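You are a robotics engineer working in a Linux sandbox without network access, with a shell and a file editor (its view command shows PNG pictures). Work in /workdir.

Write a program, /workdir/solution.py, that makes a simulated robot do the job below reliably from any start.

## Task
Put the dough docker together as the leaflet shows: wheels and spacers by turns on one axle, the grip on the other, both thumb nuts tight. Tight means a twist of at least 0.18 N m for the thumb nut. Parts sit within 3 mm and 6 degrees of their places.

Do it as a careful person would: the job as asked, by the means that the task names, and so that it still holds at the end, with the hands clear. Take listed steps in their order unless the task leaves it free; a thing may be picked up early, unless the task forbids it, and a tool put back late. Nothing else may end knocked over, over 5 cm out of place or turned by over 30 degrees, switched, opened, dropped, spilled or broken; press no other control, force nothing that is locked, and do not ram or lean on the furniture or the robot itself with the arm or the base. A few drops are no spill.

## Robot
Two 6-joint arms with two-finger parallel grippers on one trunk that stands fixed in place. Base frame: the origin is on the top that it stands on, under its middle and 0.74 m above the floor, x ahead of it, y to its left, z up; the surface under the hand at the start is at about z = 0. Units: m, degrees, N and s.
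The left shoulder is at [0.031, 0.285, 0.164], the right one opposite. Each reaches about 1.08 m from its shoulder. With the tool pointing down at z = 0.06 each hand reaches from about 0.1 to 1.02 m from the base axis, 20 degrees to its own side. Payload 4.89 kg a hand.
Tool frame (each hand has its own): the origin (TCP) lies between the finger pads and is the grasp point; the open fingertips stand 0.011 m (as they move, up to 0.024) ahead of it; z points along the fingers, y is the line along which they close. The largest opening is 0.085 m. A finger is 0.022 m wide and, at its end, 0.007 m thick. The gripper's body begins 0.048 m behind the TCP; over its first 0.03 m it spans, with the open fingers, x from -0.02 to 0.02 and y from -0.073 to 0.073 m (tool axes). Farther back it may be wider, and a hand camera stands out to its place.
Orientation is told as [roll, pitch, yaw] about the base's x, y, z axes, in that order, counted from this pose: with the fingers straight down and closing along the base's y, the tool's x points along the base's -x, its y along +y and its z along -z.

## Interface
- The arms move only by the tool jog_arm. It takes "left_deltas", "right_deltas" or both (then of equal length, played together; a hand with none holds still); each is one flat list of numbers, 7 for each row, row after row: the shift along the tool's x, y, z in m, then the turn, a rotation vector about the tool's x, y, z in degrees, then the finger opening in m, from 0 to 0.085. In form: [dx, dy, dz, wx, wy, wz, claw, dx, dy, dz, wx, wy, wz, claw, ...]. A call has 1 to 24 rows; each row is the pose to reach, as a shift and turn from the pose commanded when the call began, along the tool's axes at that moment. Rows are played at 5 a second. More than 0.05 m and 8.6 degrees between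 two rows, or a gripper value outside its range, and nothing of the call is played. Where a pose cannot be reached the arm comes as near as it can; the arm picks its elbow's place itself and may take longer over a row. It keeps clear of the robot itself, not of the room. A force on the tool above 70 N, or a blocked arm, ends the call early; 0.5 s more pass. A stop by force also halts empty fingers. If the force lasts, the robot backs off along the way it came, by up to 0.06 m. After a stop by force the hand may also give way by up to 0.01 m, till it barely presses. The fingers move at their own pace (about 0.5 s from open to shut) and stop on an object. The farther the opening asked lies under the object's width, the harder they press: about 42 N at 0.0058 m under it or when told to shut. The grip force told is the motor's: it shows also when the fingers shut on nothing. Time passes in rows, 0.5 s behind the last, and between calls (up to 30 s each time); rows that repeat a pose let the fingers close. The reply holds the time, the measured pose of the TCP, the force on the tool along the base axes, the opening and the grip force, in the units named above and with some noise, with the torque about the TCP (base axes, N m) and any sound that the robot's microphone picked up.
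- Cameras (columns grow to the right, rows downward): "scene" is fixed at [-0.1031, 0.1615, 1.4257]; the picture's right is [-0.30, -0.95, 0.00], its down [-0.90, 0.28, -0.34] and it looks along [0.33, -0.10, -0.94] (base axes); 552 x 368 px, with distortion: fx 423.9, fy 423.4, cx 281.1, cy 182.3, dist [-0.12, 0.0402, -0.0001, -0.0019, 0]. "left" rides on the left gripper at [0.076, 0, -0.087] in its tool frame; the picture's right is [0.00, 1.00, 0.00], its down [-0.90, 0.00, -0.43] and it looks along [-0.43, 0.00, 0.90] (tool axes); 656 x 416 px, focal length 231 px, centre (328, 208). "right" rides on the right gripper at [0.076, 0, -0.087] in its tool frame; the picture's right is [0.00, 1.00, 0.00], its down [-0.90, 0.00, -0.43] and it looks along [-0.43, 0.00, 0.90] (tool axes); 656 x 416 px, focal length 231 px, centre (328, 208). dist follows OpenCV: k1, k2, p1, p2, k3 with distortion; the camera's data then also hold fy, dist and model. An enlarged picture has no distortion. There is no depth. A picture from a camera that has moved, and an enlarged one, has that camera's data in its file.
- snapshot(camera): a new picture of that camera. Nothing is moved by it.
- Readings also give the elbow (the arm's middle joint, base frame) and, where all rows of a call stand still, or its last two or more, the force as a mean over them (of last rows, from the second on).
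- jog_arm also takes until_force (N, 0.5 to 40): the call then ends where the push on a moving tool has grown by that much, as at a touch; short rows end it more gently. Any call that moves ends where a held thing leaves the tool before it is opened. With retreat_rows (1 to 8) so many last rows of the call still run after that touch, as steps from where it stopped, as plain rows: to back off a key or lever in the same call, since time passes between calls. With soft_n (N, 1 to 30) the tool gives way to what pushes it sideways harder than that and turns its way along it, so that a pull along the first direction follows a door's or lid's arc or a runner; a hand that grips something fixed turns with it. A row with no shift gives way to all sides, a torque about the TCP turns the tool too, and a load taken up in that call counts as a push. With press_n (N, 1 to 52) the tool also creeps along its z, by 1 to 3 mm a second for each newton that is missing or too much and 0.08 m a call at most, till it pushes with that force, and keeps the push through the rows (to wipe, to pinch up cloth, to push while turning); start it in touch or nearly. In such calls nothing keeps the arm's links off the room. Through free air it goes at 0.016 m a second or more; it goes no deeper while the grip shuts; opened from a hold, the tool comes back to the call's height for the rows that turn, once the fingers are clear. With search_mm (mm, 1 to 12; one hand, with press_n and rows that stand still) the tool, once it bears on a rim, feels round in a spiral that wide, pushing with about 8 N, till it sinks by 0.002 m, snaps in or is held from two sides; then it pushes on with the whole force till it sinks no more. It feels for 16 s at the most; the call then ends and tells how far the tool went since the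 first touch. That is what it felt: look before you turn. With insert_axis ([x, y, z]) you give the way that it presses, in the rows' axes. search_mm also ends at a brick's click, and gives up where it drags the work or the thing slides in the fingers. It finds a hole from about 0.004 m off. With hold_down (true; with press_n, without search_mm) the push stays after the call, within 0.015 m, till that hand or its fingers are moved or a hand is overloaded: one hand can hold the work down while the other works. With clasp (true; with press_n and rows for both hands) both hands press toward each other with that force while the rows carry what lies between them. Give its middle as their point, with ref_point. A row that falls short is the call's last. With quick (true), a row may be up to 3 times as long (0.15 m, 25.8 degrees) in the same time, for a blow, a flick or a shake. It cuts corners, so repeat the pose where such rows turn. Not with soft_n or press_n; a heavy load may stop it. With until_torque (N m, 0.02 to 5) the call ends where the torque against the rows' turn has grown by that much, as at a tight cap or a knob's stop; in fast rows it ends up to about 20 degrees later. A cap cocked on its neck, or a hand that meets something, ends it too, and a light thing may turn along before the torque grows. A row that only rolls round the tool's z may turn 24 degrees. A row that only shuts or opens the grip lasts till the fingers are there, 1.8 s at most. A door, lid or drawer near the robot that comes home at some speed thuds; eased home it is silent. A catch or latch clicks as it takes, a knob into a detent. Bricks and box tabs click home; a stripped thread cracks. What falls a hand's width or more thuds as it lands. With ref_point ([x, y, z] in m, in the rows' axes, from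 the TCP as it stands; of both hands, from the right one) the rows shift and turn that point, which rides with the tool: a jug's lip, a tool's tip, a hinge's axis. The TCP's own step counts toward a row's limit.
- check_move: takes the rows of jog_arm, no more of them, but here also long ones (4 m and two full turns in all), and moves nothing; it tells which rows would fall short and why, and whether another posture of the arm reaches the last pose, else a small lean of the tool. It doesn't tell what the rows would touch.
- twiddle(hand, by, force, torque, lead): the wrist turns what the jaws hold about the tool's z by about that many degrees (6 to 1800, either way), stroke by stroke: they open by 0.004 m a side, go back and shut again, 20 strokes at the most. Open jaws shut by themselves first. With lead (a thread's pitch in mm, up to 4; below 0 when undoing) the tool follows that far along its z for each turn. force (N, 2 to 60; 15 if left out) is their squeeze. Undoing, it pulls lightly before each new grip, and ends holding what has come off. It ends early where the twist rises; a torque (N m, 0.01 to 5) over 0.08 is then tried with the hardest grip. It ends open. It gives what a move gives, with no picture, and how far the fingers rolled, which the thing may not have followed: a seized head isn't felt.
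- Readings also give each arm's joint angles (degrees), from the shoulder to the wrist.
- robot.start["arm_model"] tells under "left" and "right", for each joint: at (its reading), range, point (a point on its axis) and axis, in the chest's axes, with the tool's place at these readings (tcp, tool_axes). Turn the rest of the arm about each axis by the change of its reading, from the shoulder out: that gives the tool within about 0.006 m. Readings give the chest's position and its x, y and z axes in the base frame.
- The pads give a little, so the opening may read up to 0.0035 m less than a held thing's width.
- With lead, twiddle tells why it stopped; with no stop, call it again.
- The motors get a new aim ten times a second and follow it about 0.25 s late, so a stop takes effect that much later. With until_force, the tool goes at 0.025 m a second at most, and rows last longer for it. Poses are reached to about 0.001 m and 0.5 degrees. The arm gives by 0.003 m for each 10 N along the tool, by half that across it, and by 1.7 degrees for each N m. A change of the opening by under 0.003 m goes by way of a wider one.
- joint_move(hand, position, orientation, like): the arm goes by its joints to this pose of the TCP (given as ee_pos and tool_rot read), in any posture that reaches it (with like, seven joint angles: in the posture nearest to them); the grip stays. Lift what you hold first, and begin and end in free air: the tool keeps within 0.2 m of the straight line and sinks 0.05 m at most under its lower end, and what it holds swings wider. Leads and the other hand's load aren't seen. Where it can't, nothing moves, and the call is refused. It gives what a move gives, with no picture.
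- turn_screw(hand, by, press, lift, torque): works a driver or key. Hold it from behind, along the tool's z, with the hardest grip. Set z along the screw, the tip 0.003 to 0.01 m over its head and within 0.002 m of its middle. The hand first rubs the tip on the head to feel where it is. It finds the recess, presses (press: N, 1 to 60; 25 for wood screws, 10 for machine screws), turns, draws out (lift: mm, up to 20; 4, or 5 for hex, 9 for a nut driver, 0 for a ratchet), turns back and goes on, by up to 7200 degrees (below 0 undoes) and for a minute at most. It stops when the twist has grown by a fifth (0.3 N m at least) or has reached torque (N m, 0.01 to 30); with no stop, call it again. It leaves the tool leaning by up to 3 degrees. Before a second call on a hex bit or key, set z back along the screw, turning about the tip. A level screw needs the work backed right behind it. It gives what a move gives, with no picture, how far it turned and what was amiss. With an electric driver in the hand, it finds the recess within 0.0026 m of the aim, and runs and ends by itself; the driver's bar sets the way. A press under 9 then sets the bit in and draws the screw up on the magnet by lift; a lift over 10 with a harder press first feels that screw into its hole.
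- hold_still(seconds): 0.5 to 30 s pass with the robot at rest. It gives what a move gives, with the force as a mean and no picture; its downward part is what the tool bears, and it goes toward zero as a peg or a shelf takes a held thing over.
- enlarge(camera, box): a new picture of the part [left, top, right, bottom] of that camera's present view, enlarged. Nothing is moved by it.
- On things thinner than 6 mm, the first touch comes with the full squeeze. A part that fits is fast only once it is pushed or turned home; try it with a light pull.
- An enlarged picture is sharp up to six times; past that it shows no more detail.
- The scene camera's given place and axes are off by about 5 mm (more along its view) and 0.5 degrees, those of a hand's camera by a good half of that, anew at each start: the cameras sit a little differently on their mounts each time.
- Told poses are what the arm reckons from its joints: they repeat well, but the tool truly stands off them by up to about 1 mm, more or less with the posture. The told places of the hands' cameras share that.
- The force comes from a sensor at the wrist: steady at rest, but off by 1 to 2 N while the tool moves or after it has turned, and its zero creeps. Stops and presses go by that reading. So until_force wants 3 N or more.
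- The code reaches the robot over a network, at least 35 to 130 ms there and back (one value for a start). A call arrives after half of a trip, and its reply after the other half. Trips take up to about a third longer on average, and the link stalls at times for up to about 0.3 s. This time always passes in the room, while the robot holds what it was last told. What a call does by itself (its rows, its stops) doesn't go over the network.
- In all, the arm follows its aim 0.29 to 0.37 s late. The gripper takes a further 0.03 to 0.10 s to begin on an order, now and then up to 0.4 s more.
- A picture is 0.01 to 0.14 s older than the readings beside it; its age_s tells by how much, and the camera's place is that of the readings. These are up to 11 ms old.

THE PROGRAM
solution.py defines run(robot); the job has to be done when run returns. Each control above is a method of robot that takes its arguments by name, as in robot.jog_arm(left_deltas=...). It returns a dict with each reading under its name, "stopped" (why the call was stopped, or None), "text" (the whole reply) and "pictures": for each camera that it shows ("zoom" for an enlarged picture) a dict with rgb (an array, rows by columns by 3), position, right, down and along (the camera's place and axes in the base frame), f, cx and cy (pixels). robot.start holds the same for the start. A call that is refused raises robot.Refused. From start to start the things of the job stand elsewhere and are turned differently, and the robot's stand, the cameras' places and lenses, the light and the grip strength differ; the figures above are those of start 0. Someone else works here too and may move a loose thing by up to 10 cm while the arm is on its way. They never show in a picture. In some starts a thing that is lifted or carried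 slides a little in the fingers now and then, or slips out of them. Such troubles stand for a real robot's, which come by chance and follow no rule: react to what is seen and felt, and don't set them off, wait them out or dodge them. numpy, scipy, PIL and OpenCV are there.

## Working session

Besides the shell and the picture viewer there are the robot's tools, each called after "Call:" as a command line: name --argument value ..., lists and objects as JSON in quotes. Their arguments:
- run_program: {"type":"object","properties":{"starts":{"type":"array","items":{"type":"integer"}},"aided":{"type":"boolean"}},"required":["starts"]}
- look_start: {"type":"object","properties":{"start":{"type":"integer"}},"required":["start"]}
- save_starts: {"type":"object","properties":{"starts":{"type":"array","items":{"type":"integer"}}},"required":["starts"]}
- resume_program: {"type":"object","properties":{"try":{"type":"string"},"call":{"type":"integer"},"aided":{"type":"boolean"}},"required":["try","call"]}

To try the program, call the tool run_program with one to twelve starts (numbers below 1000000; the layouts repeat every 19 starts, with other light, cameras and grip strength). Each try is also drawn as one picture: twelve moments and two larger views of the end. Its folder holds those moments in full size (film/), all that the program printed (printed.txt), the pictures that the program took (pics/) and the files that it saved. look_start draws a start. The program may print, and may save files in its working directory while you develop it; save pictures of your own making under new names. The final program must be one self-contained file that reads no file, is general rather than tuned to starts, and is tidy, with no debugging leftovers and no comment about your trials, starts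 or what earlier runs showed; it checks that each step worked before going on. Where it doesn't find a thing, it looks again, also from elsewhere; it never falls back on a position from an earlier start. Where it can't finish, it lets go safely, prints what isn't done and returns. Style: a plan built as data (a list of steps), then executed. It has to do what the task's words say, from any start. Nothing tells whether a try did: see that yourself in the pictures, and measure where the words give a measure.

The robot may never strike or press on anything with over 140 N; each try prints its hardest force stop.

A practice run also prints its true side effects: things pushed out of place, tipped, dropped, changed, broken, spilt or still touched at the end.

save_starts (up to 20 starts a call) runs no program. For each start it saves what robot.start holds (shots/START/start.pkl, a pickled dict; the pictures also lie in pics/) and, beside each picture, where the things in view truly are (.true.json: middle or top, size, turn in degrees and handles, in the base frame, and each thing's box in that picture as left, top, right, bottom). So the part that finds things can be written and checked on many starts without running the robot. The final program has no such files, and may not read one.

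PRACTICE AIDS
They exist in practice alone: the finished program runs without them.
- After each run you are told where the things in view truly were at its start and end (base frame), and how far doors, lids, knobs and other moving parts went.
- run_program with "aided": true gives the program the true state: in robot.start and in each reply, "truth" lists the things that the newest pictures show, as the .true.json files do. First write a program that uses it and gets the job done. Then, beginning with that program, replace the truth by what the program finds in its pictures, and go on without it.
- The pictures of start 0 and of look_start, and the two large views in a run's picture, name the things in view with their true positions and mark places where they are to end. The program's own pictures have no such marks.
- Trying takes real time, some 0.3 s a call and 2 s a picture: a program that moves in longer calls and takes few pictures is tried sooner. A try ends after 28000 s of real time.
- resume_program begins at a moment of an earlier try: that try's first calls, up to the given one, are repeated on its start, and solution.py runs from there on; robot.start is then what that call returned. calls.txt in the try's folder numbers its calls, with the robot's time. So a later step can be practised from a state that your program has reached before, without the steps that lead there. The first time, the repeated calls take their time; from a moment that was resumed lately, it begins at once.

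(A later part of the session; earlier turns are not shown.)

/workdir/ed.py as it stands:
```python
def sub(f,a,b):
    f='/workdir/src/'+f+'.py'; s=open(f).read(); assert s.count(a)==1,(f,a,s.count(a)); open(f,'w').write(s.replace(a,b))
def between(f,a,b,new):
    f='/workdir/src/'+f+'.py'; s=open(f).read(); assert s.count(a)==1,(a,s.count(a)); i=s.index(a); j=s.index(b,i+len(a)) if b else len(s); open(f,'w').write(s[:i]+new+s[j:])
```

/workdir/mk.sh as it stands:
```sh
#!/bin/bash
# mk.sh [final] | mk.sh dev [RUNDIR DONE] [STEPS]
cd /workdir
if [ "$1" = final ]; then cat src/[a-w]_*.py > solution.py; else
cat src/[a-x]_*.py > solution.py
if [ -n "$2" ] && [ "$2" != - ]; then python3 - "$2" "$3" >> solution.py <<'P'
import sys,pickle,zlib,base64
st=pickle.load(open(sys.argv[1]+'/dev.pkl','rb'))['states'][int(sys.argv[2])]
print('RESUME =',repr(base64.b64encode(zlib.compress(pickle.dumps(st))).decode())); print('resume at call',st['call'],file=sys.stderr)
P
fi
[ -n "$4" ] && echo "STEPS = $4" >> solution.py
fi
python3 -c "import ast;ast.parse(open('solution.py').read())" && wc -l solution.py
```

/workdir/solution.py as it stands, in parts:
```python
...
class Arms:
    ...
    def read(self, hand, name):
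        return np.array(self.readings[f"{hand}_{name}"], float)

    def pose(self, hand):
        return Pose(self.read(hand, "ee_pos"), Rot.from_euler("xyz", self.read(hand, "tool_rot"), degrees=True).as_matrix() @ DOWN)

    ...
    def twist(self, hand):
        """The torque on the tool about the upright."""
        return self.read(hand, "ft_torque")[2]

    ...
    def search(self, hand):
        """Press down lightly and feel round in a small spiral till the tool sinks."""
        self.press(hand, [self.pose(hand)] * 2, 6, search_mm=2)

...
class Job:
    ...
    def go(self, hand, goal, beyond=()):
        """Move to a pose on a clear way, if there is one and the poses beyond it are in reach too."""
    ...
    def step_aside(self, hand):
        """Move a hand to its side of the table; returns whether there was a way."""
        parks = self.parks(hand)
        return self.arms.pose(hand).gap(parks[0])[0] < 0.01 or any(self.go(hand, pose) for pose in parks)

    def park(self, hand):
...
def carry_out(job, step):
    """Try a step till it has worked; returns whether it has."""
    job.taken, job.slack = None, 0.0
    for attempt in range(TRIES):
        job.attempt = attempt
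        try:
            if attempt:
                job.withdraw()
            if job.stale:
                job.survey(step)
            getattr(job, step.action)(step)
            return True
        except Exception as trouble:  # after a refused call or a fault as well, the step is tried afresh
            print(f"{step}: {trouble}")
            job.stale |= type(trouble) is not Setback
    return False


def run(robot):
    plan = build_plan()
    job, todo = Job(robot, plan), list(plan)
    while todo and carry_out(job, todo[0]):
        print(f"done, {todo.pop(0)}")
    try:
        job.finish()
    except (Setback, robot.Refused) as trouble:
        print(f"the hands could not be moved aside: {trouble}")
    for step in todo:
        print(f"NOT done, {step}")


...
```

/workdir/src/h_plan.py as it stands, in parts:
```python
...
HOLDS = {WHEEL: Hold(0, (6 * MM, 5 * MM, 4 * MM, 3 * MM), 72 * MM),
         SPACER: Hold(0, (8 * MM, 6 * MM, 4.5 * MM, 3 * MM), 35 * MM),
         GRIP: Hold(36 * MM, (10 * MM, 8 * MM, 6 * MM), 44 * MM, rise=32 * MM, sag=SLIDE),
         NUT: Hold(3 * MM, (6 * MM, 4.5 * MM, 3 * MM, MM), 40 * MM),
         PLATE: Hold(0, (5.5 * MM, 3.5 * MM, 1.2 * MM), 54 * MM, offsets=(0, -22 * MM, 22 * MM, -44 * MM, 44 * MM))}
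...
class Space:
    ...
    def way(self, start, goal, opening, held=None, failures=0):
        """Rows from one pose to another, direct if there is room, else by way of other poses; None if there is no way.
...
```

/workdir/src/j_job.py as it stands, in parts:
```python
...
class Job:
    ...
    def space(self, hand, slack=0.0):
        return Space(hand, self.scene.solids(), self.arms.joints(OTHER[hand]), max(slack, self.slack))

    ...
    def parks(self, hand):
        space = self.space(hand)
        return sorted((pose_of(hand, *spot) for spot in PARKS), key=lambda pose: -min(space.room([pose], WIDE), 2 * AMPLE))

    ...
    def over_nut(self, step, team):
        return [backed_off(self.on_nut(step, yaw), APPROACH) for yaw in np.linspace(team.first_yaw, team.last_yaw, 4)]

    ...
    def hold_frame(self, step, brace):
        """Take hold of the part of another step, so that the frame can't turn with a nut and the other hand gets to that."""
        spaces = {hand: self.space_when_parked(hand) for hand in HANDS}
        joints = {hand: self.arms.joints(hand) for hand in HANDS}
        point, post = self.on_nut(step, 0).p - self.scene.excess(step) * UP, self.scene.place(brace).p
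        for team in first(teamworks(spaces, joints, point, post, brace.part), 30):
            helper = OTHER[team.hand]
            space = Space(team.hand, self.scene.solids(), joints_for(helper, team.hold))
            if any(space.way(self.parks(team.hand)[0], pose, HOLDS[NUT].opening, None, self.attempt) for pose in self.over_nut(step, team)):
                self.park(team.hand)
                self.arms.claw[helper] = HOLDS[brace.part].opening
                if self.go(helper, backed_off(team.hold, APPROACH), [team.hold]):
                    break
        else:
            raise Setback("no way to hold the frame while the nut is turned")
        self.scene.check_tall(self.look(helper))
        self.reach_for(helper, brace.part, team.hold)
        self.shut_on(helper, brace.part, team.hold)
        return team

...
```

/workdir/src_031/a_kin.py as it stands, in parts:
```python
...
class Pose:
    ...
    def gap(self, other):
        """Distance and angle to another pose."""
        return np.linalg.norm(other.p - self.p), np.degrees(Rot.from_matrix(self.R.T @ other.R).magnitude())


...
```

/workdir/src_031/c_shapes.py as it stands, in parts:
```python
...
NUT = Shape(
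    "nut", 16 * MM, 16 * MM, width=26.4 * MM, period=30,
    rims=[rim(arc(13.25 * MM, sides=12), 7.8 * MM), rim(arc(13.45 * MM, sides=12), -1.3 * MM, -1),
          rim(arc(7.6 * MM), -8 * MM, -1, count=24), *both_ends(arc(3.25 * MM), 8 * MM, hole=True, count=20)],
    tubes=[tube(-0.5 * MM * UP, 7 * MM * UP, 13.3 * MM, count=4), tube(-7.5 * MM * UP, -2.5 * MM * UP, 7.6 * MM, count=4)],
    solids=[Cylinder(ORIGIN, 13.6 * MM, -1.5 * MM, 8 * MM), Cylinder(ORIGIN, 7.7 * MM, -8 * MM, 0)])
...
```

Call:
resume_program --try "runs/031_start135" --call 307 --aided true

```text
start 135: the program ran to its end; ended at 914 s after 239 calls; force stops 0; side effects: none; picture: runs/032_start135/film.png
truly, at the start (base frame, m): docker frame middle [0.095, 0.123, 0.063], turned -94.0 degrees; spiked wheel middle [0.168, 0.346, 0.015], turned 127.0 degrees; spacer middle [0.279, 0.111, 0.007], turned 73.0 degrees; spiked wheel middle [0.23, 0.242, 0.02], turned -79.0 degrees; spacer middle [0.255, -0.173, 0.019], turned -20.0 degrees; spiked wheel middle [0.348, 0.421, 0.008], turned -135.0 degrees; spacer middle [0.242, -0.239, 0.019], turned -1.0 degrees; spiked wheel middle [0.326, 0.219, 0.02], turned -9.0 degrees; wooden grip middle [0.393, -0.236, 0.064], turned 135.0 degrees; side plate middle [0.394, -0.134, 0.027], turned -91.0 degrees; thumb nut middle [0.355, 0.005, 0.008], turned 9.0 degrees; thumb nut middle [0.304, -0.156, 0.02], turned 94.0 degrees; dough docker leaflet middle [0.557, 0.106, 0.133], turned -92.0 degrees; drying board middle [0.305, 0.29, 0.006], turned -90.0 degrees; drying board middle [0.309, -0.147, 0.019], turned -91.0 degrees; rack foot middle [0.595, 0.5, 0.013], turned -90.0 degrees
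truly, at the end (base frame, m): docker frame middle [0.097, 0.127, 0.063], turned -95.0 degrees; spiked wheel middle [0.101, 0.175, 0.1], turned 144.0 degrees; spiked wheel middle [0.101, 0.175, 0.042], turned -124.0 degrees; spiked wheel middle [0.101, 0.175, 0.071], turned 129.0 degrees; spacer middle [0.101, 0.175, 0.085], turned 171.0 degrees; spiked wheel middle [0.101, 0.175, 0.013], turned -50.0 degrees; wooden grip middle [0.093, 0.079, 0.057], turned 122.0 degrees; side plate middle [0.097, 0.128, 0.112], turned -95.0 degrees; thumb nut middle [0.101, 0.175, 0.122], turned -9.0 degrees; thumb nut middle [0.093, 0.079, 0.122], turned 155.0 degrees; rack foot middle [0.595, 0.5, 0.013], turned -90.0 degrees; drying board middle [0.305, 0.29, 0.006], turned -90.0 degrees; dough docker leaflet middle [0.557, 0.106, 0.133], turned -92.0 degrees; drying board middle [0.31, -0.146, 0.019], turned -91.0 degrees
341 screw on: nut, wheel axle, 114 mm up: no way to hold the frame while the nut is turned
342 screw on: nut, wheel axle, 114 mm up: no way to hold the frame while the nut is turned
343 screw on: nut, wheel axle, 114 mm up: no way to hold the frame while the nut is turned
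546 end after 11 steps; sim 914 cpu 377 real 1430 mem 144
```

```bash
cd /workdir && python3 - <<'E'
from ed import *
sub('j_job','''            if any(space.way(self.parks(team.hand)[0], pose, HOLDS[NUT].opening, None, self.attempt) for pose in self.over_nut(step, team)):
''','''            start = self.parks(team.hand)[0]
            if any(space.way(start, pose, HOLDS[NUT].opening, failures=3 * self.attempt) for pose in self.over_nut(step, team)):
''')
E
cat src/c_shapes.py src/d_view.py
```

```text
# ---------------------------------------------------------------- the things and their edges

def rim(corners, z, facing=1, hole=False, count=48):
    """Samples of a closed, level edge: place, tangent and the normals of the two faces that meet there."""
    corners = np.vstack([corners, corners[:1]])
    run = np.r_[0, np.cumsum(np.linalg.norm(np.diff(corners, axis=0), axis=1))]
    stations = (np.arange(count) + 0.5) / count * run[-1]
    places = np.column_stack([np.interp(stations, run, corners[:, 0]), np.interp(stations, run, corners[:, 1]), np.full(count, z)])
    tangents = np.column_stack([unit(np.diff(corners, axis=0))[np.searchsorted(run, stations) - 1], np.zeros(count)])
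    face = np.tile(facing * UP, (count, 1))
    return np.stack([places, tangents, face, face if hole else np.cross(tangents, UP)], axis=1)


def arc(radius, x=0.0, y=0.0, start=0, end=360, sides=72):
    return np.array([radius * heading(a)[:2] + [x, y] for a in np.linspace(start, end, sides + 1)[:sides + (end - start < 360)]])


def straight(start, end, count):
    """Samples of a straight edge that faces the hand's camera."""
    return np.array([[place, unit(np.subtract(end, start)), -UP, -UP] for place in np.linspace(start, end, count)])


def both_ends(corners, z, **options):
    return [rim(corners, facing * z, facing, **options) for facing in (1, -1)]


def tube(start, end, radius, end_radius=None, count=6):
    """Samples of a round bar or cone: place on its axis, direction, radius and taper."""
    start, end = np.array(start, float), np.array(end, float)
    growth = 0.0 if end_radius is None else end_radius - radius
    share = (np.arange(count)[:, None] + 0.5) / count
    return np.column_stack([start + share * (end - start), np.tile(unit(end - start), (count, 1)), radius + share * growth,
                            np.full(count, growth / np.linalg.norm(end - start))])


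@dataclass(eq=False)
class Shape:
    name: str
    size: float  # radius of a ball round it
    height: float
    rims: list
    tubes: list
    solids: list
    fringe: list = field(default_factory=list)  # solids that are in the way of others, but hide none of its own edges
    width: float = 0.0  # between the fingers
    period: float = 0.0  # the turn about its axis after which it looks the same; 0 if it is round
    stands: bool = False  # flat on the table, with its origin there


@dataclass(eq=False)
class Thing:
    shape: Shape
    pose: Pose

    @property
    def axis(self):
        return self.pose.R[:, 2]

    def solids(self):
        return [replace(solid, pose=self.pose @ solid.pose) for solid in self.shape.solids + self.shape.fringe]

    def edges(self, eye):
        """Places and tangents of the edges that show from a point."""
        eye = self.pose.into(eye)
        rims = np.vstack(self.shape.rims)
        rims = rims[np.einsum("nij,nj->ni", rims[:, 2:], unit(eye - rims[:, 0])).max(axis=1) > 0.08]
        places, tangents = [rims[:, 0]], [rims[:, 1]]
        if self.shape.tubes:
            tubes = np.vstack(self.shape.tubes)
            tubes = tubes[np.linalg.norm(np.cross(unit(eye - tubes[:, :3]), tubes[:, 3:6]), axis=1) > 0.25]
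            centre, along, radius, taper = np.split(tubes, [3, 6, 7], axis=1)
            across = np.cross(along, eye - centre)
            sine = radius / np.linalg.norm(across, axis=1, keepdims=True)
            for side in (-1, 1):
                normal = sine * np.cross(unit(across), along) + side * np.sqrt(np.abs(1 - sine ** 2)) * unit(across)
                places.append(centre + radius * normal)
                tangents.append(along + taper * normal)
        places, tangents = np.vstack(places), np.vstack(tangents)
        shown = ~hidden(places, eye, self.shape.solids)
        return self.pose.out(places[shown]), tangents[shown] @ self.pose.R.T


def hidden(points, eye, solids):
    """Which of the points lie behind one of the solids."""
    behind = np.zeros(len(points), bool)
    if len(points):
        points = points + 0.002 * unit(eye - points)
        middle = points.mean(axis=0)
        spread, sight = np.linalg.norm(points - middle, axis=1).max(), eye - middle
        for solid in solids:
            centre, radius = solid.ball
            nearest = middle + np.clip((centre - middle) @ sight / (sight @ sight), 0, 1) * sight - centre
            if nearest @ nearest < (radius + spread) ** 2:
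                behind |= solid.hides(points, eye)
    return behind


def bore(half):
    """The rims of the chamfered hole in a part that slides on an axle."""
    return both_ends(arc(6.85 * MM), half, hole=True, count=16) + both_ends(arc(5.3 * MM), half - 1.5 * MM, hole=True, count=24)


def side_outline(half):
    """The outline of the frame's base and of the side plate: square at the wheels, round at the grip."""
    corners = [arc(half - 10 * MM, -58 * MM, y * MM, start, start + 90, 6) for y, start in ((10, 90), (-10, 180))]
    return np.vstack([arc(half, AXLE_X, 0, -90, 90, 12), *corners])


AXLE_X, BASE_TOP, SHOULDER, STUD_TOP, BOARD_TOP = 48 * MM, 5 * MM, 109 * MM, 125 * MM, 12 * MM
AXLES = {"wheel axle": np.array([-AXLE_X, 0, 0]), "grip axle": np.array([AXLE_X, 0, 0])}
BOARD_OUTLINE = np.vstack([arc(15 * MM, x * 85 * MM, y * 110 * MM, 90 * k, 90 * k + 90, 6)
                           for k, (x, y) in enumerate([(1, 1), (-1, 1), (-1, -1), (1, -1)])])
SPIKES = [heading(30 * k) for k in range(12)]

WHEEL = Shape(
    "wheel", 30 * MM, 16 * MM, width=57 * MM, period=30,
    rims=both_ends(arc(18.95 * MM), 7.4 * MM) + bore(8 * MM) + [np.array([[29.6 * MM * way, np.cross(UP, way), UP, -UP] for way in SPIKES])],
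    tubes=[tube(20 * MM * way, 28 * MM * way, 3.3 * MM, 1.95 * MM, 3) for way in SPIKES],
    solids=[Cylinder(ORIGIN, 19 * MM, -8 * MM, 8 * MM)], fringe=[Cylinder(ORIGIN, 29.5 * MM, -2.5 * MM, 2.5 * MM)])
SPACER = Shape(
    "spacer", 13 * MM, 13 * MM, width=21.4 * MM,
    rims=both_ends(arc(10.8 * MM), 6.3 * MM) + bore(6.5 * MM), tubes=[tube(-6 * MM * UP, 6 * MM * UP, 10.9 * MM)],
    solids=[Cylinder(ORIGIN, 11 * MM, -6.5 * MM, 6.5 * MM)])
GRIP = Shape(
    "grip", 54 * MM, 103 * MM, width=29 * MM,
    rims=both_ends(arc(14.85 * MM), 51.25 * MM, count=36) + bore(51.5 * MM), tubes=[tube(-50 * MM * UP, 50 * MM * UP, 14.95 * MM, count=24)],
    solids=[Cylinder(ORIGIN, 15 * MM, -51.5 * MM, 51.5 * MM)])
NUT = Shape(
    "nut", 16 * MM, 16 * MM, width=26.4 * MM, period=30,
    rims=[rim(arc(13.25 * MM, sides=12), 7.8 * MM), rim(arc(13.45 * MM, sides=12), -1.3 * MM, -1),
          rim(arc(7.6 * MM), -8 * MM, -1, count=24), *both_ends(arc(3.25 * MM), 8 * MM, hole=True, count=20)],
    tubes=[tube(-0.5 * MM * UP, 7 * MM * UP, 13.3 * MM, count=4), tube(-7.5 * MM * UP, -2.5 * MM * UP, 7.6 * MM, count=4)],
    solids=[Cylinder(ORIGIN, 13.6 * MM, -1.5 * MM, 8 * MM), Cylinder(ORIGIN, 7.7 * MM, -8 * MM, 0)])
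PLATE = Shape(
    "side plate", 70 * MM, 5 * MM, width=40 * MM, period=360,
    rims=[rim(side_outline(20.1 * MM), 2.4 * MM, count=120)]
    + [rim(arc(3.2 * MM, x), 2.3 * MM, hole=True, count=16) for x in (-AXLE_X, AXLE_X)],
    tubes=[], solids=[Box(ORIGIN, (-68 * MM, -20 * MM, -2.5 * MM), (68 * MM, 20 * MM, 2.5 * MM))])
FRAME = Shape(
    "frame", 70 * MM, STUD_TOP, period=360, stands=True,
    rims=[rim(side_outline(19.7 * MM), 4.8 * MM, count=120)]
    + [rim(arc(radius, foot[0]), z, count=count) for foot in AXLES.values()
       for radius, z, count in ((5 * MM, SHOULDER - MM, 20), (2 * MM, STUD_TOP, 12))],
    tubes=[tube(foot + low * UP, foot + high * UP, radius, count=count) for foot in AXLES.values()
           for low, high, radius, count in ((BASE_TOP, SHOULDER - MM, 5 * MM, 12), (SHOULDER, STUD_TOP - MM, 3 * MM, 4))],
    solids=[Box(ORIGIN, (-68 * MM, -20 * MM, 0), (68 * MM, 20 * MM, BASE_TOP))]
    + [Cylinder(upright(foot), radius, 0, top) for foot in AXLES.values() for radius, top in ((5 * MM, SHOULDER), (3 * MM, STUD_TOP))])
BOARD = Shape(
    "board", 160 * MM, BOARD_TOP, period=180, stands=True, rims=[rim(BOARD_OUTLINE, BOARD_TOP, count=160)], tubes=[],
    solids=[Box(ORIGIN, (-100 * MM, -125 * MM, 0), (100 * MM, 125 * MM, BOARD_TOP))])
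PEG_BOARD = replace(  # the board that has a peg, and two rails for the side plate
    BOARD, period=360, fringe=[Cylinder(upright([55 * MM, 0, 0]), 5.5 * MM, 0, 37 * MM)]
    + [Box(upright([x * MM, 85 * MM, 0]), (-5 * MM, -27 * MM, 0), (5 * MM, 27 * MM, 24 * MM)) for x in (-35, 5)])
OPEN_FINGERS = Shape(
    "fingers", 60 * MM, 0, period=360, tubes=[], solids=[],
    rims=[straight(np.multiply(start, [MM, side * MM, MM]), np.multiply(end, [MM, side * MM, MM]), count) for side in (-1, 1)
          for start, end, count in (((5, 42.6, 10.44), (-6, 42.6, 10.44), 12), ((-10.7, 42.6, 5), (-10.7, 42.6, -25), 16),
                                    ((9.7, 44, 9.0), (9.7, 49, 9.0), 12))])


# ---------------------------------------------------------------- pictures, and fitting a thing's edges to them

def lookup(image, pixels):
    """The image's values at an array of pixel places."""
    rows = pixels.reshape(len(pixels), -1, 2).astype(np.float32)
    values = cv2.remap(image, rows, None, cv2.INTER_LINEAR, borderMode=cv2.BORDER_CONSTANT)
    return values.reshape(pixels.shape[:-1] + image.shape[2:])


def slopes(rgb, blur=1.0):
    """The slope of each colour channel along the columns and along the rows."""
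    shades = np.log(rgb.astype(np.float32) + 20)
    shades -= 0.6 * shades.mean(axis=2, keepdims=True)  # colour tells more than brightness
    smooth = cv2.GaussianBlur(shades, (0, 0), blur)
    return [cv2.Sobel(smooth, cv2.CV_32F, *order, scale=1 / 8) for order in ((1, 0), (0, 1))]


def edge_field(du, dv, floor):
    """Per pixel, the doubled angle of the edge's normal as a vector, near 1 long on a clear edge."""
    uu, vv, uv = (du * du).sum(-1), (dv * dv).sum(-1), (du * dv).sum(-1)
    return np.stack([uu - vv, 2 * uv], axis=-1) / (uu + vv + floor ** 2)[..., None]


def doubled(normals):
    return np.stack([normals[:, 0] ** 2 - normals[:, 1] ** 2, 2 * normals[:, 0] * normals[:, 1]], axis=-1)


class View:
    """A picture from a hand's camera."""

    def __init__(self, picture, tool, mount, opening):
        self.rgb, self.focus = picture["rgb"], picture["f"]
        self.centre = np.array([picture["cx"], picture["cy"]]) - 0.5
        self.tool, self.mount, self.opening, self.screens = tool, mount, opening, finger_boxes(tool, opening)
        self.du, self.dv = slopes(self.rgb)
        self.floor = 2.5 * float(np.median(np.sqrt((self.du ** 2 + self.dv ** 2).sum(-1)))) + 0.001
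        self.field = edge_field(self.du, self.dv, self.floor)

    @property
    def camera(self):
        return self.tool @ self.mount

    def at_hand(self):
        """The same picture, told in the tool's axes."""
        view = copy.copy(self)
        view.tool, view.screens = ORIGIN, finger_boxes(ORIGIN, self.opening)
        return view

    def project(self, points):
        local = self.camera.into(points)
        return self.centre + self.focus * local[..., :2] / np.maximum(local[..., 2:], 1e-3)

    def rays(self, pixels):
        return unit(np.column_stack([(pixels - self.centre) / self.focus, np.ones(len(pixels))]) @ self.camera.R.T)

    def grain(self, point):
        """The size of a pixel at a point."""
        return max(self.camera.into(point)[2], 0.02) / self.focus

    def sees(self, points, solids=()):
        pixels = self.project(points)
        seen = np.all((pixels > 2) & (pixels < np.array(self.rgb.shape[1::-1]) - 3), axis=-1)
        seen[seen] = ~hidden(points[seen], self.camera.p, [*self.screens, *solids])
        return seen

    def outline(self, thing, solids=()):
        """Places, pixels and pixel normals of a thing's edges, as far as they are in sight."""
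        places, tangents = thing.edges(self.camera.p)
        seen = self.sees(places, solids)
        pixels = self.project(places[seen])
        along = unit(self.project(places[seen] + 1e-4 * tangents[seen]) - pixels)
        return places[seen], pixels, along[:, ::-1] * [1, -1]

    def nearest_edges(self, pixels, normals, reach):
        """How far along each normal the likeliest edge lies, in pixels, and how clear it is."""
        steps = np.linspace(-reach, reach, 2 * int(np.ceil(reach)) + 3)
        probes = pixels[:, None] + steps[:, None] * normals[:, None]
        du, dv = lookup(self.du, probes), lookup(self.dv, probes)
        nu, nv = normals.T[:, :, None, None]
        across, along = np.linalg.norm(du * nu + dv * nv, axis=-1), np.linalg.norm(du * nv - dv * nu, axis=-1)
        before, middle, after = across[:, :-2], across[:, 1:-1], across[:, 2:]
        clear = np.maximum(across - 1.5 * along, 0)[:, 1:-1] * ((middle >= before) & (middle > after))
        offsets = steps[1:-1] + (steps[1] - steps[0]) * (before - after) / np.minimum(2 * (before + after - 2 * middle), -1e-9)
        best = (np.arange(len(pixels)), np.argmax(np.sqrt(clear) * np.exp(-(steps[1:-1] / reach) ** 2), axis=1))
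        return np.clip(offsets[best], -reach, reach), clear[best] ** 2 / (clear[best] ** 2 + self.floor ** 2)


def nudged(pose, change):
    """A pose after a shift and a turn about its own origin (radians), both in the base's axes."""
    return Pose(pose.p + change[:3], Rot.from_rotvec(change[3:]).as_matrix() @ pose.R)


def refine(thing, views, solids, leeway, reaches=(2, 1.5, 1, 0.7, 0.5, 0.5)):
    """Draw a thing onto the edges near it. leeway: how far it may shift (m) and turn (degrees) along x, y and z."""
    stiffness = np.diag(1 / np.r_[leeway[:3], np.radians(leeway[3:])] ** 2)
    if not thing.shape.period:  # pictures tell nothing of a round thing's turn about its axis
        stiffness[3:, 3:] += 1e7 * np.outer(thing.axis, thing.axis)
    change = np.zeros(6)
    for reach in reaches:
        now = Thing(thing.shape, nudged(thing.pose, change))
        normal, pull = stiffness.copy(), -stiffness @ change
        for view in views:
            places, pixels, normals = view.outline(now, solids)
            if len(places) < 8:
                continue
            grain, camera = view.grain(now.pose.p), view.camera
            span = max(reach * MM / grain, 1.5 + reach / 2)
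            offsets, clear = view.nearest_edges(pixels, normals, span)
            local = camera.into(places)
            slope = np.column_stack([normals, -(normals * local[:, :2]).sum(1) / local[:, 2]])
            slope = (slope * view.focus / local[:, 2:]) @ camera.R.T
            rows = np.hstack([slope, np.cross(places - now.pose.p, slope)])
            weights = 0.2 * clear / (1 + (offsets / (0.5 * span)) ** 2) / (0.3 ** 2 + (0.15 * MM / grain) ** 2)
            normal += rows.T @ (rows * weights[:, None])
            pull += rows.T @ (offsets * weights)
        change = change + np.linalg.solve(normal, pull)
    return Thing(thing.shape, nudged(thing.pose, change))


def match(thing, views, solids):
    """The share of a thing's edges that the pictures bear out."""
    found = []
    for view in views:
        _, pixels, normals = view.outline(thing, solids)
        if len(pixels):
            allowed = max(0.4 * MM / view.grain(thing.pose.p), 0.8)
            offsets, clear = view.nearest_edges(pixels, normals, 1.5 * allowed + 0.5)
            found.extend(clear * (np.abs(offsets) < allowed))
    return sum(found) / max(len(found), 30)


def shortlist(guesses, shifts, views, solids, blur, keep):
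    """The few best of the guessed poses, which share one place, each at the best of the given shifts."""
    place = guesses[0].pose.p
    scores, counts = np.zeros((len(guesses), len(shifts))), np.zeros(len(guesses))
    for view in views:
        spread = max(blur / view.grain(place), 0.6)
        field = cv2.GaussianBlur(view.field, (0, 0), spread)
        moves = np.clip((view.project(place + shifts) - view.project(place)) / (2 * spread), -40, 40)
        low, high = np.floor(moves.min(axis=0)), np.ceil(moves.max(axis=0))
        offsets = 2 * spread * np.stack(np.meshgrid(*map(np.arange, low, high + 1)), axis=-1)
        for k, guess in enumerate(guesses):
            _, pixels, normals = view.outline(guess, solids)
            thin = slice(None, None, len(pixels) // 80 + 1)
            if len(pixels):
                found = lookup(field, pixels[thin] + offsets[:, :, None])
                scores[k] += lookup(np.tensordot(found, doubled(normals[thin]).astype(np.float32)), moves - low)
                counts[k] += len(pixels[thin])
    order = np.argsort(-scores.max(axis=1) / np.maximum(counts, 20))[:keep]
    return [Thing(guesses[k].shape, guesses[k].pose.shifted(shifts[scores[k].argmax()])) for k in order]


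def grid(step, *spans):
    """All shifts up to the spans along x, y and z."""
    return np.stack(np.meshgrid(*[step * np.arange(-round(span / step), round(span / step) + 1) for span in spans]), axis=-1).reshape(-1, 3)
```

```bash
cd /workdir && cat src/e_calibrate.py src/f_find.py
```

```text
# ---------------------------------------------------------------- where a camera truly sits on its hand

def crossing(first, first_pixels, second, second_pixels):
    """By how much matching rays of two views miss each other (in pixels), and where they pass."""
    a, b, between = first.rays(first_pixels), second.rays(second_pixels), second.camera.p - first.camera.p
    across = np.cross(a, b)
    sine = np.maximum(np.linalg.norm(across, axis=1), 1e-6)
    distance = (np.cross(between, b) * across).sum(1) / sine ** 2
    miss = across @ between / sine * first.focus / np.maximum(distance, 1e-3)
    return np.where(sine > 0.08, miss, 1e3), first.camera.p + distance[:, None] * a


def matched_features(views):
    sift = cv2.SIFT_create(contrastThreshold=0.012, enable_precise_upscale=True)
    features, pairs = [], []
    for view in views:
        keys, marks = sift.detectAndCompute(cv2.cvtColor(view.rgb, cv2.COLOR_RGB2GRAY), None)
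        pixels = np.array([key.pt for key in keys])
        free = view.sees(view.camera.p + 0.3 * view.rays(pixels))
        features.append((view, pixels[free], marks[free]))
    for (first, a, a_marks), (second, b, b_marks) in itertools.combinations(features, 2):
        kept = [m for m, n in cv2.BFMatcher().knnMatch(a_marks, b_marks, k=2) if m.distance < 0.75 * n.distance]
        a, b = a[[m.queryIdx for m in kept]], b[[m.trainIdx for m in kept]]
        miss, points = crossing(first, a, second, b)
        sound = (np.abs(miss) < 6) & (points[:, 2] > -0.03) & (np.linalg.norm(points - first.camera.p, axis=1) < 0.7)
        pairs.append((first, a[sound], second, b[sound]))
    return pairs


def calibrate(views):
    """Set the views' mount so that their rays meet and the open fingers lie where they belong.

    Returns the mount, with the points in the room where the rays meet."""
    pairs = matched_features(views)

    def misses(change, mount, freedom):
        for view in views:
            view.mount = nudged(ORIGIN, change * freedom) @ mount
        return np.concatenate([crossing(*pair)[0] for pair in pairs] + [0.3 * change])

    def adjust(mount, shift):
        given = (mount, np.repeat([shift, 0.005], 3))
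        misses(least_squares(misses, np.zeros(6), args=given, loss="cauchy", f_scale=0.4).x, *given)

    adjust(CAMERA_MOUNT, 0.003)
    at_hand = [view.at_hand() for view in views]
    for view in at_hand:
        view.screens = []
    fingers = refine(Thing(OPEN_FINGERS, ORIGIN), at_hand, [], (0.005, 0.005, 0.005, 0.01, 0.01, 0.01))
    adjust(fingers.pose.inverse() @ views[0].mount, 0.0)
    return views[0].mount, np.vstack([points[np.abs(miss) < 0.7] for miss, points in (crossing(*pair) for pair in pairs)])


# ---------------------------------------------------------------- where exactly a thing is

CLEAR, SURE, LIKELY, GONE = 0.65, 0.45, 0.3, 0.15  # matches
LOOSE = (0.01, 0.01, 0.01, 15, 15, 15)
LEVEL = (0.01, 0.01, 0.01, 0.2, 0.2, 15)
ON_TABLE = (0.01, 0.01, 0.001, 0.15, 0.15, 15)
ON_AXLE = (0.0003, 0.0003, 0.005, 1, 1, 15)
IN_HAND = (0.003, 0.0003, 0.001, 1, 4, 2)
SLIDE = 0.024  # the grip may slide down this far between the pads


def tilted(tilts, spacing):
    """Rotations that lean z by each of the tilts, to sides about so many degrees apart on the sphere."""
    return [turn(heading(side), tilt) for tilt in tilts
            for side in np.linspace(0, 360, max(1, round(360 * np.sin(np.radians(tilt)) / spacing)), endpoint=False)]


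def attitudes(thing, ends):
    """The rotations in which a thing like this may lie; a long, flat one may be turned by any of the ends."""
    shape = thing.shape
    if shape is WHEEL:
        return [R @ turn(UP, spin) for R in tilted((0, 15, 30), 14) for spin in range(0, 30, 6)]
    if shape is SPACER:
        return tilted(range(0, 91, 18), 20)
    if shape is NUT:
        return tilted(range(0, 181, 20), 22) + [turn(UP, spin) for spin in (10, 20)]
    if shape is GRIP:
        lying = [turn(UP, spin) @ thing.pose.R for spin in range(-12, 13, 3)]
        return [np.eye(3)] + [R @ turn(np.cross(UP, R.T @ UP), tilt) for R in lying for tilt in (-7, 0, 7)]
    return [turn(UP, end + spin) @ thing.pose.R for end in ends for spin in np.arange(-6, 6.1, 1.5)]


def settle(thing, views, solids):
    """Refine a thing's pose; what is all but level is taken to be level."""
    if thing.shape.stands:
        return refine(Thing(thing.shape, upright(at_height(thing.pose.p, 0), bearing(thing.pose.R[:, 0]))), views, solids, ON_TABLE)
    thing = refine(thing, views, solids, LOOSE)
    for end in (UP, -UP):
        if angle(thing.axis, end) < 12:
            level = refine(Thing(thing.shape, Pose(thing.pose.p, swing(thing.axis, end) @ thing.pose.R)), views, solids, LEVEL)
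            if match(level, views, solids) > match(thing, views, solids) - 0.07:
                return level
    return thing


def locate(thing, views, solids, span=0.009, ends=(0, 180)):
    """Search the pictures round a thing's supposed place, in all attitudes; returns it and how well it matches."""
    guesses = [thing] + [Thing(thing.shape, Pose(thing.pose.p, R)) for R in attitudes(thing, ends)]
    step = max(span / 6, MM)
    shifts = grid(step, span, span, 0 if thing.shape.stands else span)
    guesses = [thing] + shortlist(guesses, shifts, views, solids, step / 2, len(guesses) // 4 + 5)
    found, score = best_match([settle(guess, views, solids) for guess in guesses[:6]], views, solids)
    if GONE < score < CLEAR:
        return best_match([found] + [settle(guess, views, solids) for guess in guesses[6:]], views, solids)
    return found, score


def best_match(things, views, solids):
    return max(((thing, match(thing, views, solids)) for thing in things), key=lambda entry: entry[1])


def locate_in_hand(held, view):
    """A held part as it now lies in the tool's axes, and how well that matches; it may have slid or swung between the pads."""
    views = [view.at_hand()]
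    expected, score = best_match([refine(held, views, [], IN_HAND)], views, [])
    guesses = [Pose(np.zeros(3), turn([0, 1, 0], tilt)) @ held.pose for tilt in range(-48, 49, 8)]
    guesses += [held.pose.shifted(-share * SLIDE * held.axis) for share in (0.4, 0.6, 0.8, 1) if held.shape is GRIP]
    shifts = grid(1.5 * MM, 0.012, 0, 0.012)
    slid = [refine(shortlist([Thing(held.shape, pose)], shifts, views, [], MM, 1)[0], views, [], IN_HAND) for pose in guesses]
    other, other_score = best_match(slid, views, [])
    return (other, other_score) if other_score > score + 0.08 else (expected, score)


def locate_on_axle(part, views, solids):
    """A part at its place on an axle or anywhere above it, and how well that matches."""
    spins = range(0, 30, 3) if part.shape.period == 30 else (0,)
    guesses = [Thing(part.shape, Pose(part.pose.p, turn(UP, spin) @ part.pose.R)) for spin in spins]
    rises = np.arange(-2 * MM, STUD_TOP - part.pose.p[2] + part.shape.height / 2, MM)[:, None] * UP
    found = shortlist(guesses, rises, views, solids, MM / 2, 3) + shortlist(guesses, rises[:5], views, solids, MM / 2, 2)
    return best_match([refine(guess, views, solids, ON_AXLE) for guess in found], views, solids)


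# ---------------------------------------------------------------- what lies where on the table

CELL = 0.002
CHART = np.stack(np.meshgrid(CELL * np.arange(-10, 310), CELL * np.arange(-290, 310), indexing="ij"), axis=-1)


def chart_at(z):
    return np.dstack([CHART, np.full(CHART.shape[:2], z)])


def clear_pixels(view, solids):
    """Per pixel, whether the table is in sight there."""
    rows, columns = view.rgb.shape[:2]
    pixels = np.stack(np.meshgrid(np.arange(1.5, columns, 4), np.arange(1.5, rows, 4)), axis=-1)
    rays = view.rays(pixels.reshape(-1, 2))
    ground = view.camera.p + rays * (view.camera.p[2] / np.maximum(-rays[:, 2:], 0.3))
    clear = (rays[:, 2] < -0.45) & ~hidden(ground, view.camera.p, [*view.screens, *solids])
    return cv2.resize(cv2.erode(clear.reshape(pixels.shape[:2]).astype(np.float32), np.ones((3, 3))), (columns, rows))


def peaks(score, least, count):
    """The cells of the highest separate peaks of a map."""
    cells = np.argwhere((score == ndimage.maximum_filter(score, 11)) & (score > least))
    return sorted(map(tuple, cells), key=lambda cell: -score[cell])[:count]


def apart(things, distance):
    """The things without those that lie near an earlier one, as seen from above."""
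    kept = []
    for thing in things:
        if all(np.linalg.norm((thing.pose.p - other.pose.p)[:2]) > distance for other in kept):
            kept.append(thing)
    return kept


def disc(radius):
    return (np.hypot(*np.ogrid[-25:26, -25:26]) * CELL <= radius).astype(np.float32)


class Chart:
    """The table from above, put together from several views."""

    def __init__(self, views, solids):
        self.views = views
        self.clear = [clear_pixels(view, solids) for view in views]
        self.redness, self.yellowness, self.brightness = np.moveaxis(self.tints(), -1, 0)
        self.spectra = {}

    def layers(self, z):
        """For each view, where a level plane lies in its picture, and how much the view counts there."""
        points = chart_at(z)
        for view, clear in zip(self.views, self.clear):
            pixels, sight = view.project(points), unit(view.camera.p - points)
            yield view, pixels, (lookup(clear, pixels) > 0.99) * sight[..., 2] ** 3

    def tints(self):
        """Redness, yellowness and brightness, each against the bare table's."""
        stack = []
        for view, pixels, weight in self.layers(0.018):
            red, green, blue = np.moveaxis(np.log(lookup(view.rgb, pixels) + 8.0), -1, 0)
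            tint = np.dstack([red - green, green - blue, green]).astype(np.float32)
            seen = tint[weight > 0.25]
            if len(seen) > 2000:
                tint -= np.median(seen[seen[:, 1] >= np.median(seen[:, 1])], axis=0)
                stack.append(np.where(weight[..., None] > 0.25, tint, np.inf))
        stack = np.sort(stack, axis=0)
        count = np.isfinite(stack).sum(axis=0, keepdims=True)
        middle = sum(np.take_along_axis(stack, np.maximum(count - k, 0) // 2 % len(stack), axis=0)[0] for k in (0, 1)) / 2
        return np.where(np.isfinite(middle), middle, 0)

    def spectrum(self, z):
        """The Fourier transform of the edges that the views agree on at a height."""
        if z not in self.spectra:
            total, weights = 0, 0.7
            for view, pixels, weight in self.layers(z):
                dy, dx = slopes(lookup(view.rgb.astype(np.float32), pixels), 0.9)
                weight = weight * cv2.erode((weight > 0).astype(np.uint8), np.ones((5, 5)))
                total, weights = total + edge_field(dx, dy, 2 * view.floor) * weight[..., None], weights + weight
            self.spectra[z] = fft.fft2((total @ [1, 1j] / weights).astype(np.complex64))
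        return self.spectra[z]

    def blobs(self, shape, mask, inner, outer, count):
        """Small things, where a mask fills a disc and leaves a ring round it empty."""
        ring = disc(outer + 0.008) - disc(outer)
        score = cv2.filter2D(mask.astype(np.float32), -1, disc(inner) / disc(inner).sum() - ring / ring.sum())
        return [Thing(shape, upright([*CHART[cell], 0.013])) for cell in peaks(cv2.GaussianBlur(score, (0, 0), 1.5), 0.2, count)]

    def outlines(self, shape, attitudes, heights, rise, count):
        """Things whose outline shows from above, in the given attitudes, with that outline so far over their origin."""
        best, choice = np.zeros(CHART.shape[:2]), np.zeros((*CHART.shape[:2], 2), int)
        for k, R in enumerate(attitudes):
            places, tangents = Thing(shape, Pose(np.zeros(3), R)).edges(100 * UP)
            level = np.abs(places[:, 2] - rise) < 0.003
            stamp = np.zeros(CHART.shape[:2], np.complex64)
            np.add.at(stamp, tuple(np.round(places[level, :2] / CELL).astype(int).T), -doubled(unit(tangents[level, :2])) @ [1, 1j])
            stamp = np.conj(fft.fft2(stamp)) / level.sum()
            for z in heights:
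                score = fft.ifft2(self.spectrum(z) * stamp).real
                choice[score > best], best = (k, heights.index(z)), np.maximum(score, best)
        return [Thing(shape, Pose(np.r_[CHART[cell], heights[choice[cell][1]] - rise], attitudes[choice[cell][0]]))
                for cell in peaks(best, 0.12, count)]

    def candidates(self, shape, count):
        """Where things of a shape may be."""
        spins = [turn(UP, spin) for spin in range(0, 180, 3)]
        plain = (self.redness < -0.08) & (self.yellowness < -0.14)
        if shape is WHEEL:
            return self.blobs(shape, plain & (self.brightness > -0.3), 0.02, 0.033, count)
        if shape is SPACER:
            return self.blobs(shape, (self.redness > 0.33) & (self.yellowness < 0.12), 0.009, 0.018, count)
        if shape is NUT:
            masks = (self.redness < -0.06) & (self.brightness < -0.25), (self.redness < 0.06) & (self.brightness < -0.55)
            return apart([blob for mask in masks for blob in self.blobs(shape, mask, 0.011, 0.019, count)], 0.006)
        if shape is GRIP:
            return (self.outlines(shape, [np.eye(3)], (0.103, 0.115), shape.height / 2, count)
                    + self.outlines(shape, [R @ turn([0, 1, 0], 90) for R in spins], (0.016, 0.028), 0, count))
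        if shape is PLATE:
            return self.outlines(shape, spins, (0.005, 0.016, 0.028), shape.height / 2, count)
        if shape is BOARD:
            return self.outlines(shape, spins, (BOARD_TOP,), BOARD_TOP, count)
        on_top = self.outlines(PLATE, spins, (SHOULDER + PLATE.height,), PLATE.height / 2, count) if shape is not FRAME else []
        return [Thing(shape, Pose(at_height(found.pose.p, 0), found.pose.R))
                for found in self.outlines(FRAME, spins, (0.005,), BASE_TOP, count) + on_top]

    def best_views(self, thing, solids):
        """The views that show a thing best."""
        def worth(view):
            return len(view.outline(thing, solids)[0]) * unit(view.camera.p - thing.pose.p)[2] / view.grain(thing.pose.p)
        return sorted(self.views, key=worth)[-4:]

    def find(self, shape, count, solids, ground):
        """Up to so many things of a shape with their matches, the surest first, that lie on the ground and clear of the solids."""
        def free(thing, solids, radius):
            return shape.stands or gap_to_solids(np.r_[thing.pose.p, radius][None], solids) > 0

        guesses = [guess for guess in self.candidates(shape, count + 2) if free(guess, solids, 2 * MM)]
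        scores = dict(locate(guess, self.best_views(guess, solids), solids, 0.012) for guess in guesses)
        found = [thing for thing in sorted(scores, key=scores.get, reverse=True)
                 if scores[thing] > LIKELY and free(thing, solids, 2 * MM) and free(thing, ground, -2 * MM)]
        return [(thing, scores[thing]) for thing in apart(found, 0.9 * shape.size)[:count]]


def backdrop(points):
    """The leaflet and the wall behind it as solids, from the slanted plane on which most of the high points lie."""
    points = points[(points[:, 2] > 0.02) & (points[:, 0] > 0.25)]
    best = points[:0]
    for corners in np.random.default_rng(0).choice(points, (400, 3)) if len(points) else []:
        normal = unit(np.cross(*(corners[1:] - corners[0])))
        near = points[np.abs((points - corners[0]) @ normal) < 0.004]
        if 0.2 < abs(normal[2]) < 0.85 and len(near) > len(best):
            best = near
    if len(best) < 20:
        raise Setback("the leaflet was not seen")
    middle = best.mean(axis=0)
    normal = np.linalg.svd(best - middle, full_matrices=False)[2][2]
    normal *= np.sign(normal[2])
    sideways = unit(np.cross(normal, UP))
    upward = np.cross(sideways, normal)
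    face = Pose(middle - middle[2] / upward[2] * upward, np.column_stack([upward, sideways, normal]))
    low, high = np.percentile(face.into(best), [1, 99], axis=0) + [[-0.03], [0.03]]
    length = max(high[0], 0.33)
    return [Box(face, (0, low[1], -0.15), (length, high[1], 0)),
            Box(upright(at_height(face.out([length, 0, 0]), 0), bearing(upward)), (0.04, -2, 0), (1, 2, 2))]
```

View /workdir/runs/032_start135/film.png

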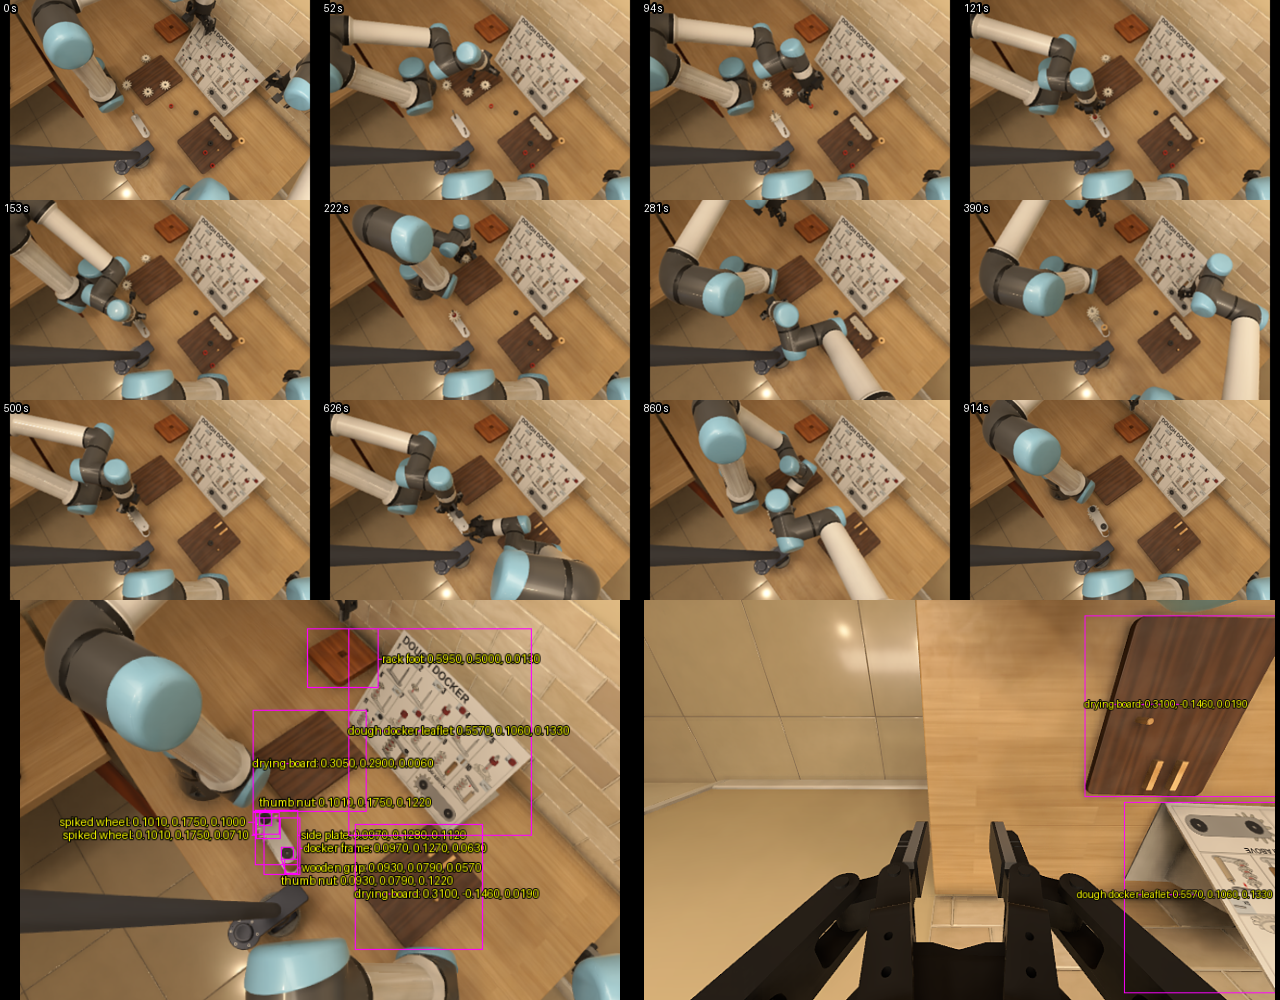

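```bash
cd /workdir && python3 - <<'E'
from ed import *
s=open('src/a_kin.py').read()
open('src/a_kin.py','w').write('''"""Put the dough docker together as its leaflet shows.

The plan, at the end of this file, is a list of steps: wheels and spacers by turns on one axle, the grip on the other,
the side plate over both, and the two thumb nuts. Things are found by fitting models of their edges to pictures from
the hands' cameras, and all moves are checked for clearance against what has been found. A part is measured again in
the fingers, lowered by feel and then looked at on its axle. A nut is turned by one hand, while the other holds the
frame, till the wrist feels the twist. A step that has not worked is tried again, after a new survey if need be.
"""
'''+s)
sub('j_job','''        return self.arms.pose(hand).gap(parks[0])[0] < 0.01 or any(self.go(hand, pose) for pose in parks)
''','''        return self.arms.pose(hand).gap(parks[0])[0] < 0.01 or any(self.go(hand, pose) for pose in parks[:3] + parks)
''')
sub('j_job','''        """Move a hand to its side of the table; returns whether there was a way."""
''','''        """Move a hand to its side of the table, by a narrow way if there is no other; returns whether there was one."""
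''')
sub('k_run','''    except (Setback, robot.Refused) as trouble:
''','''    except Exception as trouble:
''')
E
./mk.sh final; cat > t40.py <<'E'
import ast,re,collections
src=open('solution.py').read(); tree=ast.parse(src)
words=collections.Counter(re.findall(r'[A-Za-z_]\w*',src))
defs=set()
for n in ast.walk(tree):
    if isinstance(n,(ast.FunctionDef,ast.ClassDef)): defs.add(n.name)
    elif isinstance(n,ast.Name) and isinstance(n.ctx,ast.Store): defs.add(n.id)
    elif isinstance(n,ast.Attribute) and isinstance(n.ctx,ast.Store): defs.add(n.attr)
    elif isinstance(n,ast.alias): defs.add(n.asname or n.name)
    elif isinstance(n,ast.arg): defs.add(n.arg)
print('once:',[d for d in defs if words[d]<2])
for f in ast.walk(tree):
    if isinstance(f,ast.FunctionDef):
        loads={n.id for n in ast.walk(f) if isinstance(n,ast.Name) and isinstance(n.ctx,ast.Load)}
        st={n.id for n in ast.walk(f) if isinstance(n,ast.Name) and isinstance(n.ctx,ast.Store)}|{a.arg for a in f.args.args}
        u=st-loads-{'_','self'}
        if u: print(f.name,u)
print(sorted(((len(l),k+1) for k,l in enumerate(src.splitlines())),reverse=True)[:25])
print([ (k+1,l.strip()) for k,l in enumerate(src.splitlines()) if re.search(r'truth|open\(|pickle|debug|trial|start [0-9]|runs/',l)])
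E
python3 t40.py
```

```text
2143 solution.py
once: ['__str__', '__matmul__']
[(141, 442), (141, 433), (140, 631), (139, 1673), (138, 1778), (138, 1153), (137, 1739), (137, 1196), (135, 1539), (135, 463), (135, 310), (134, 2055), (133, 1940), (133, 1795), (133, 1263), (132, 1742), (132, 863), (132, 722), (131, 974), (131, 900), (131, 324), (129, 1944), (129, 1587), (129, 1396), (129, 1314)]
[]
```

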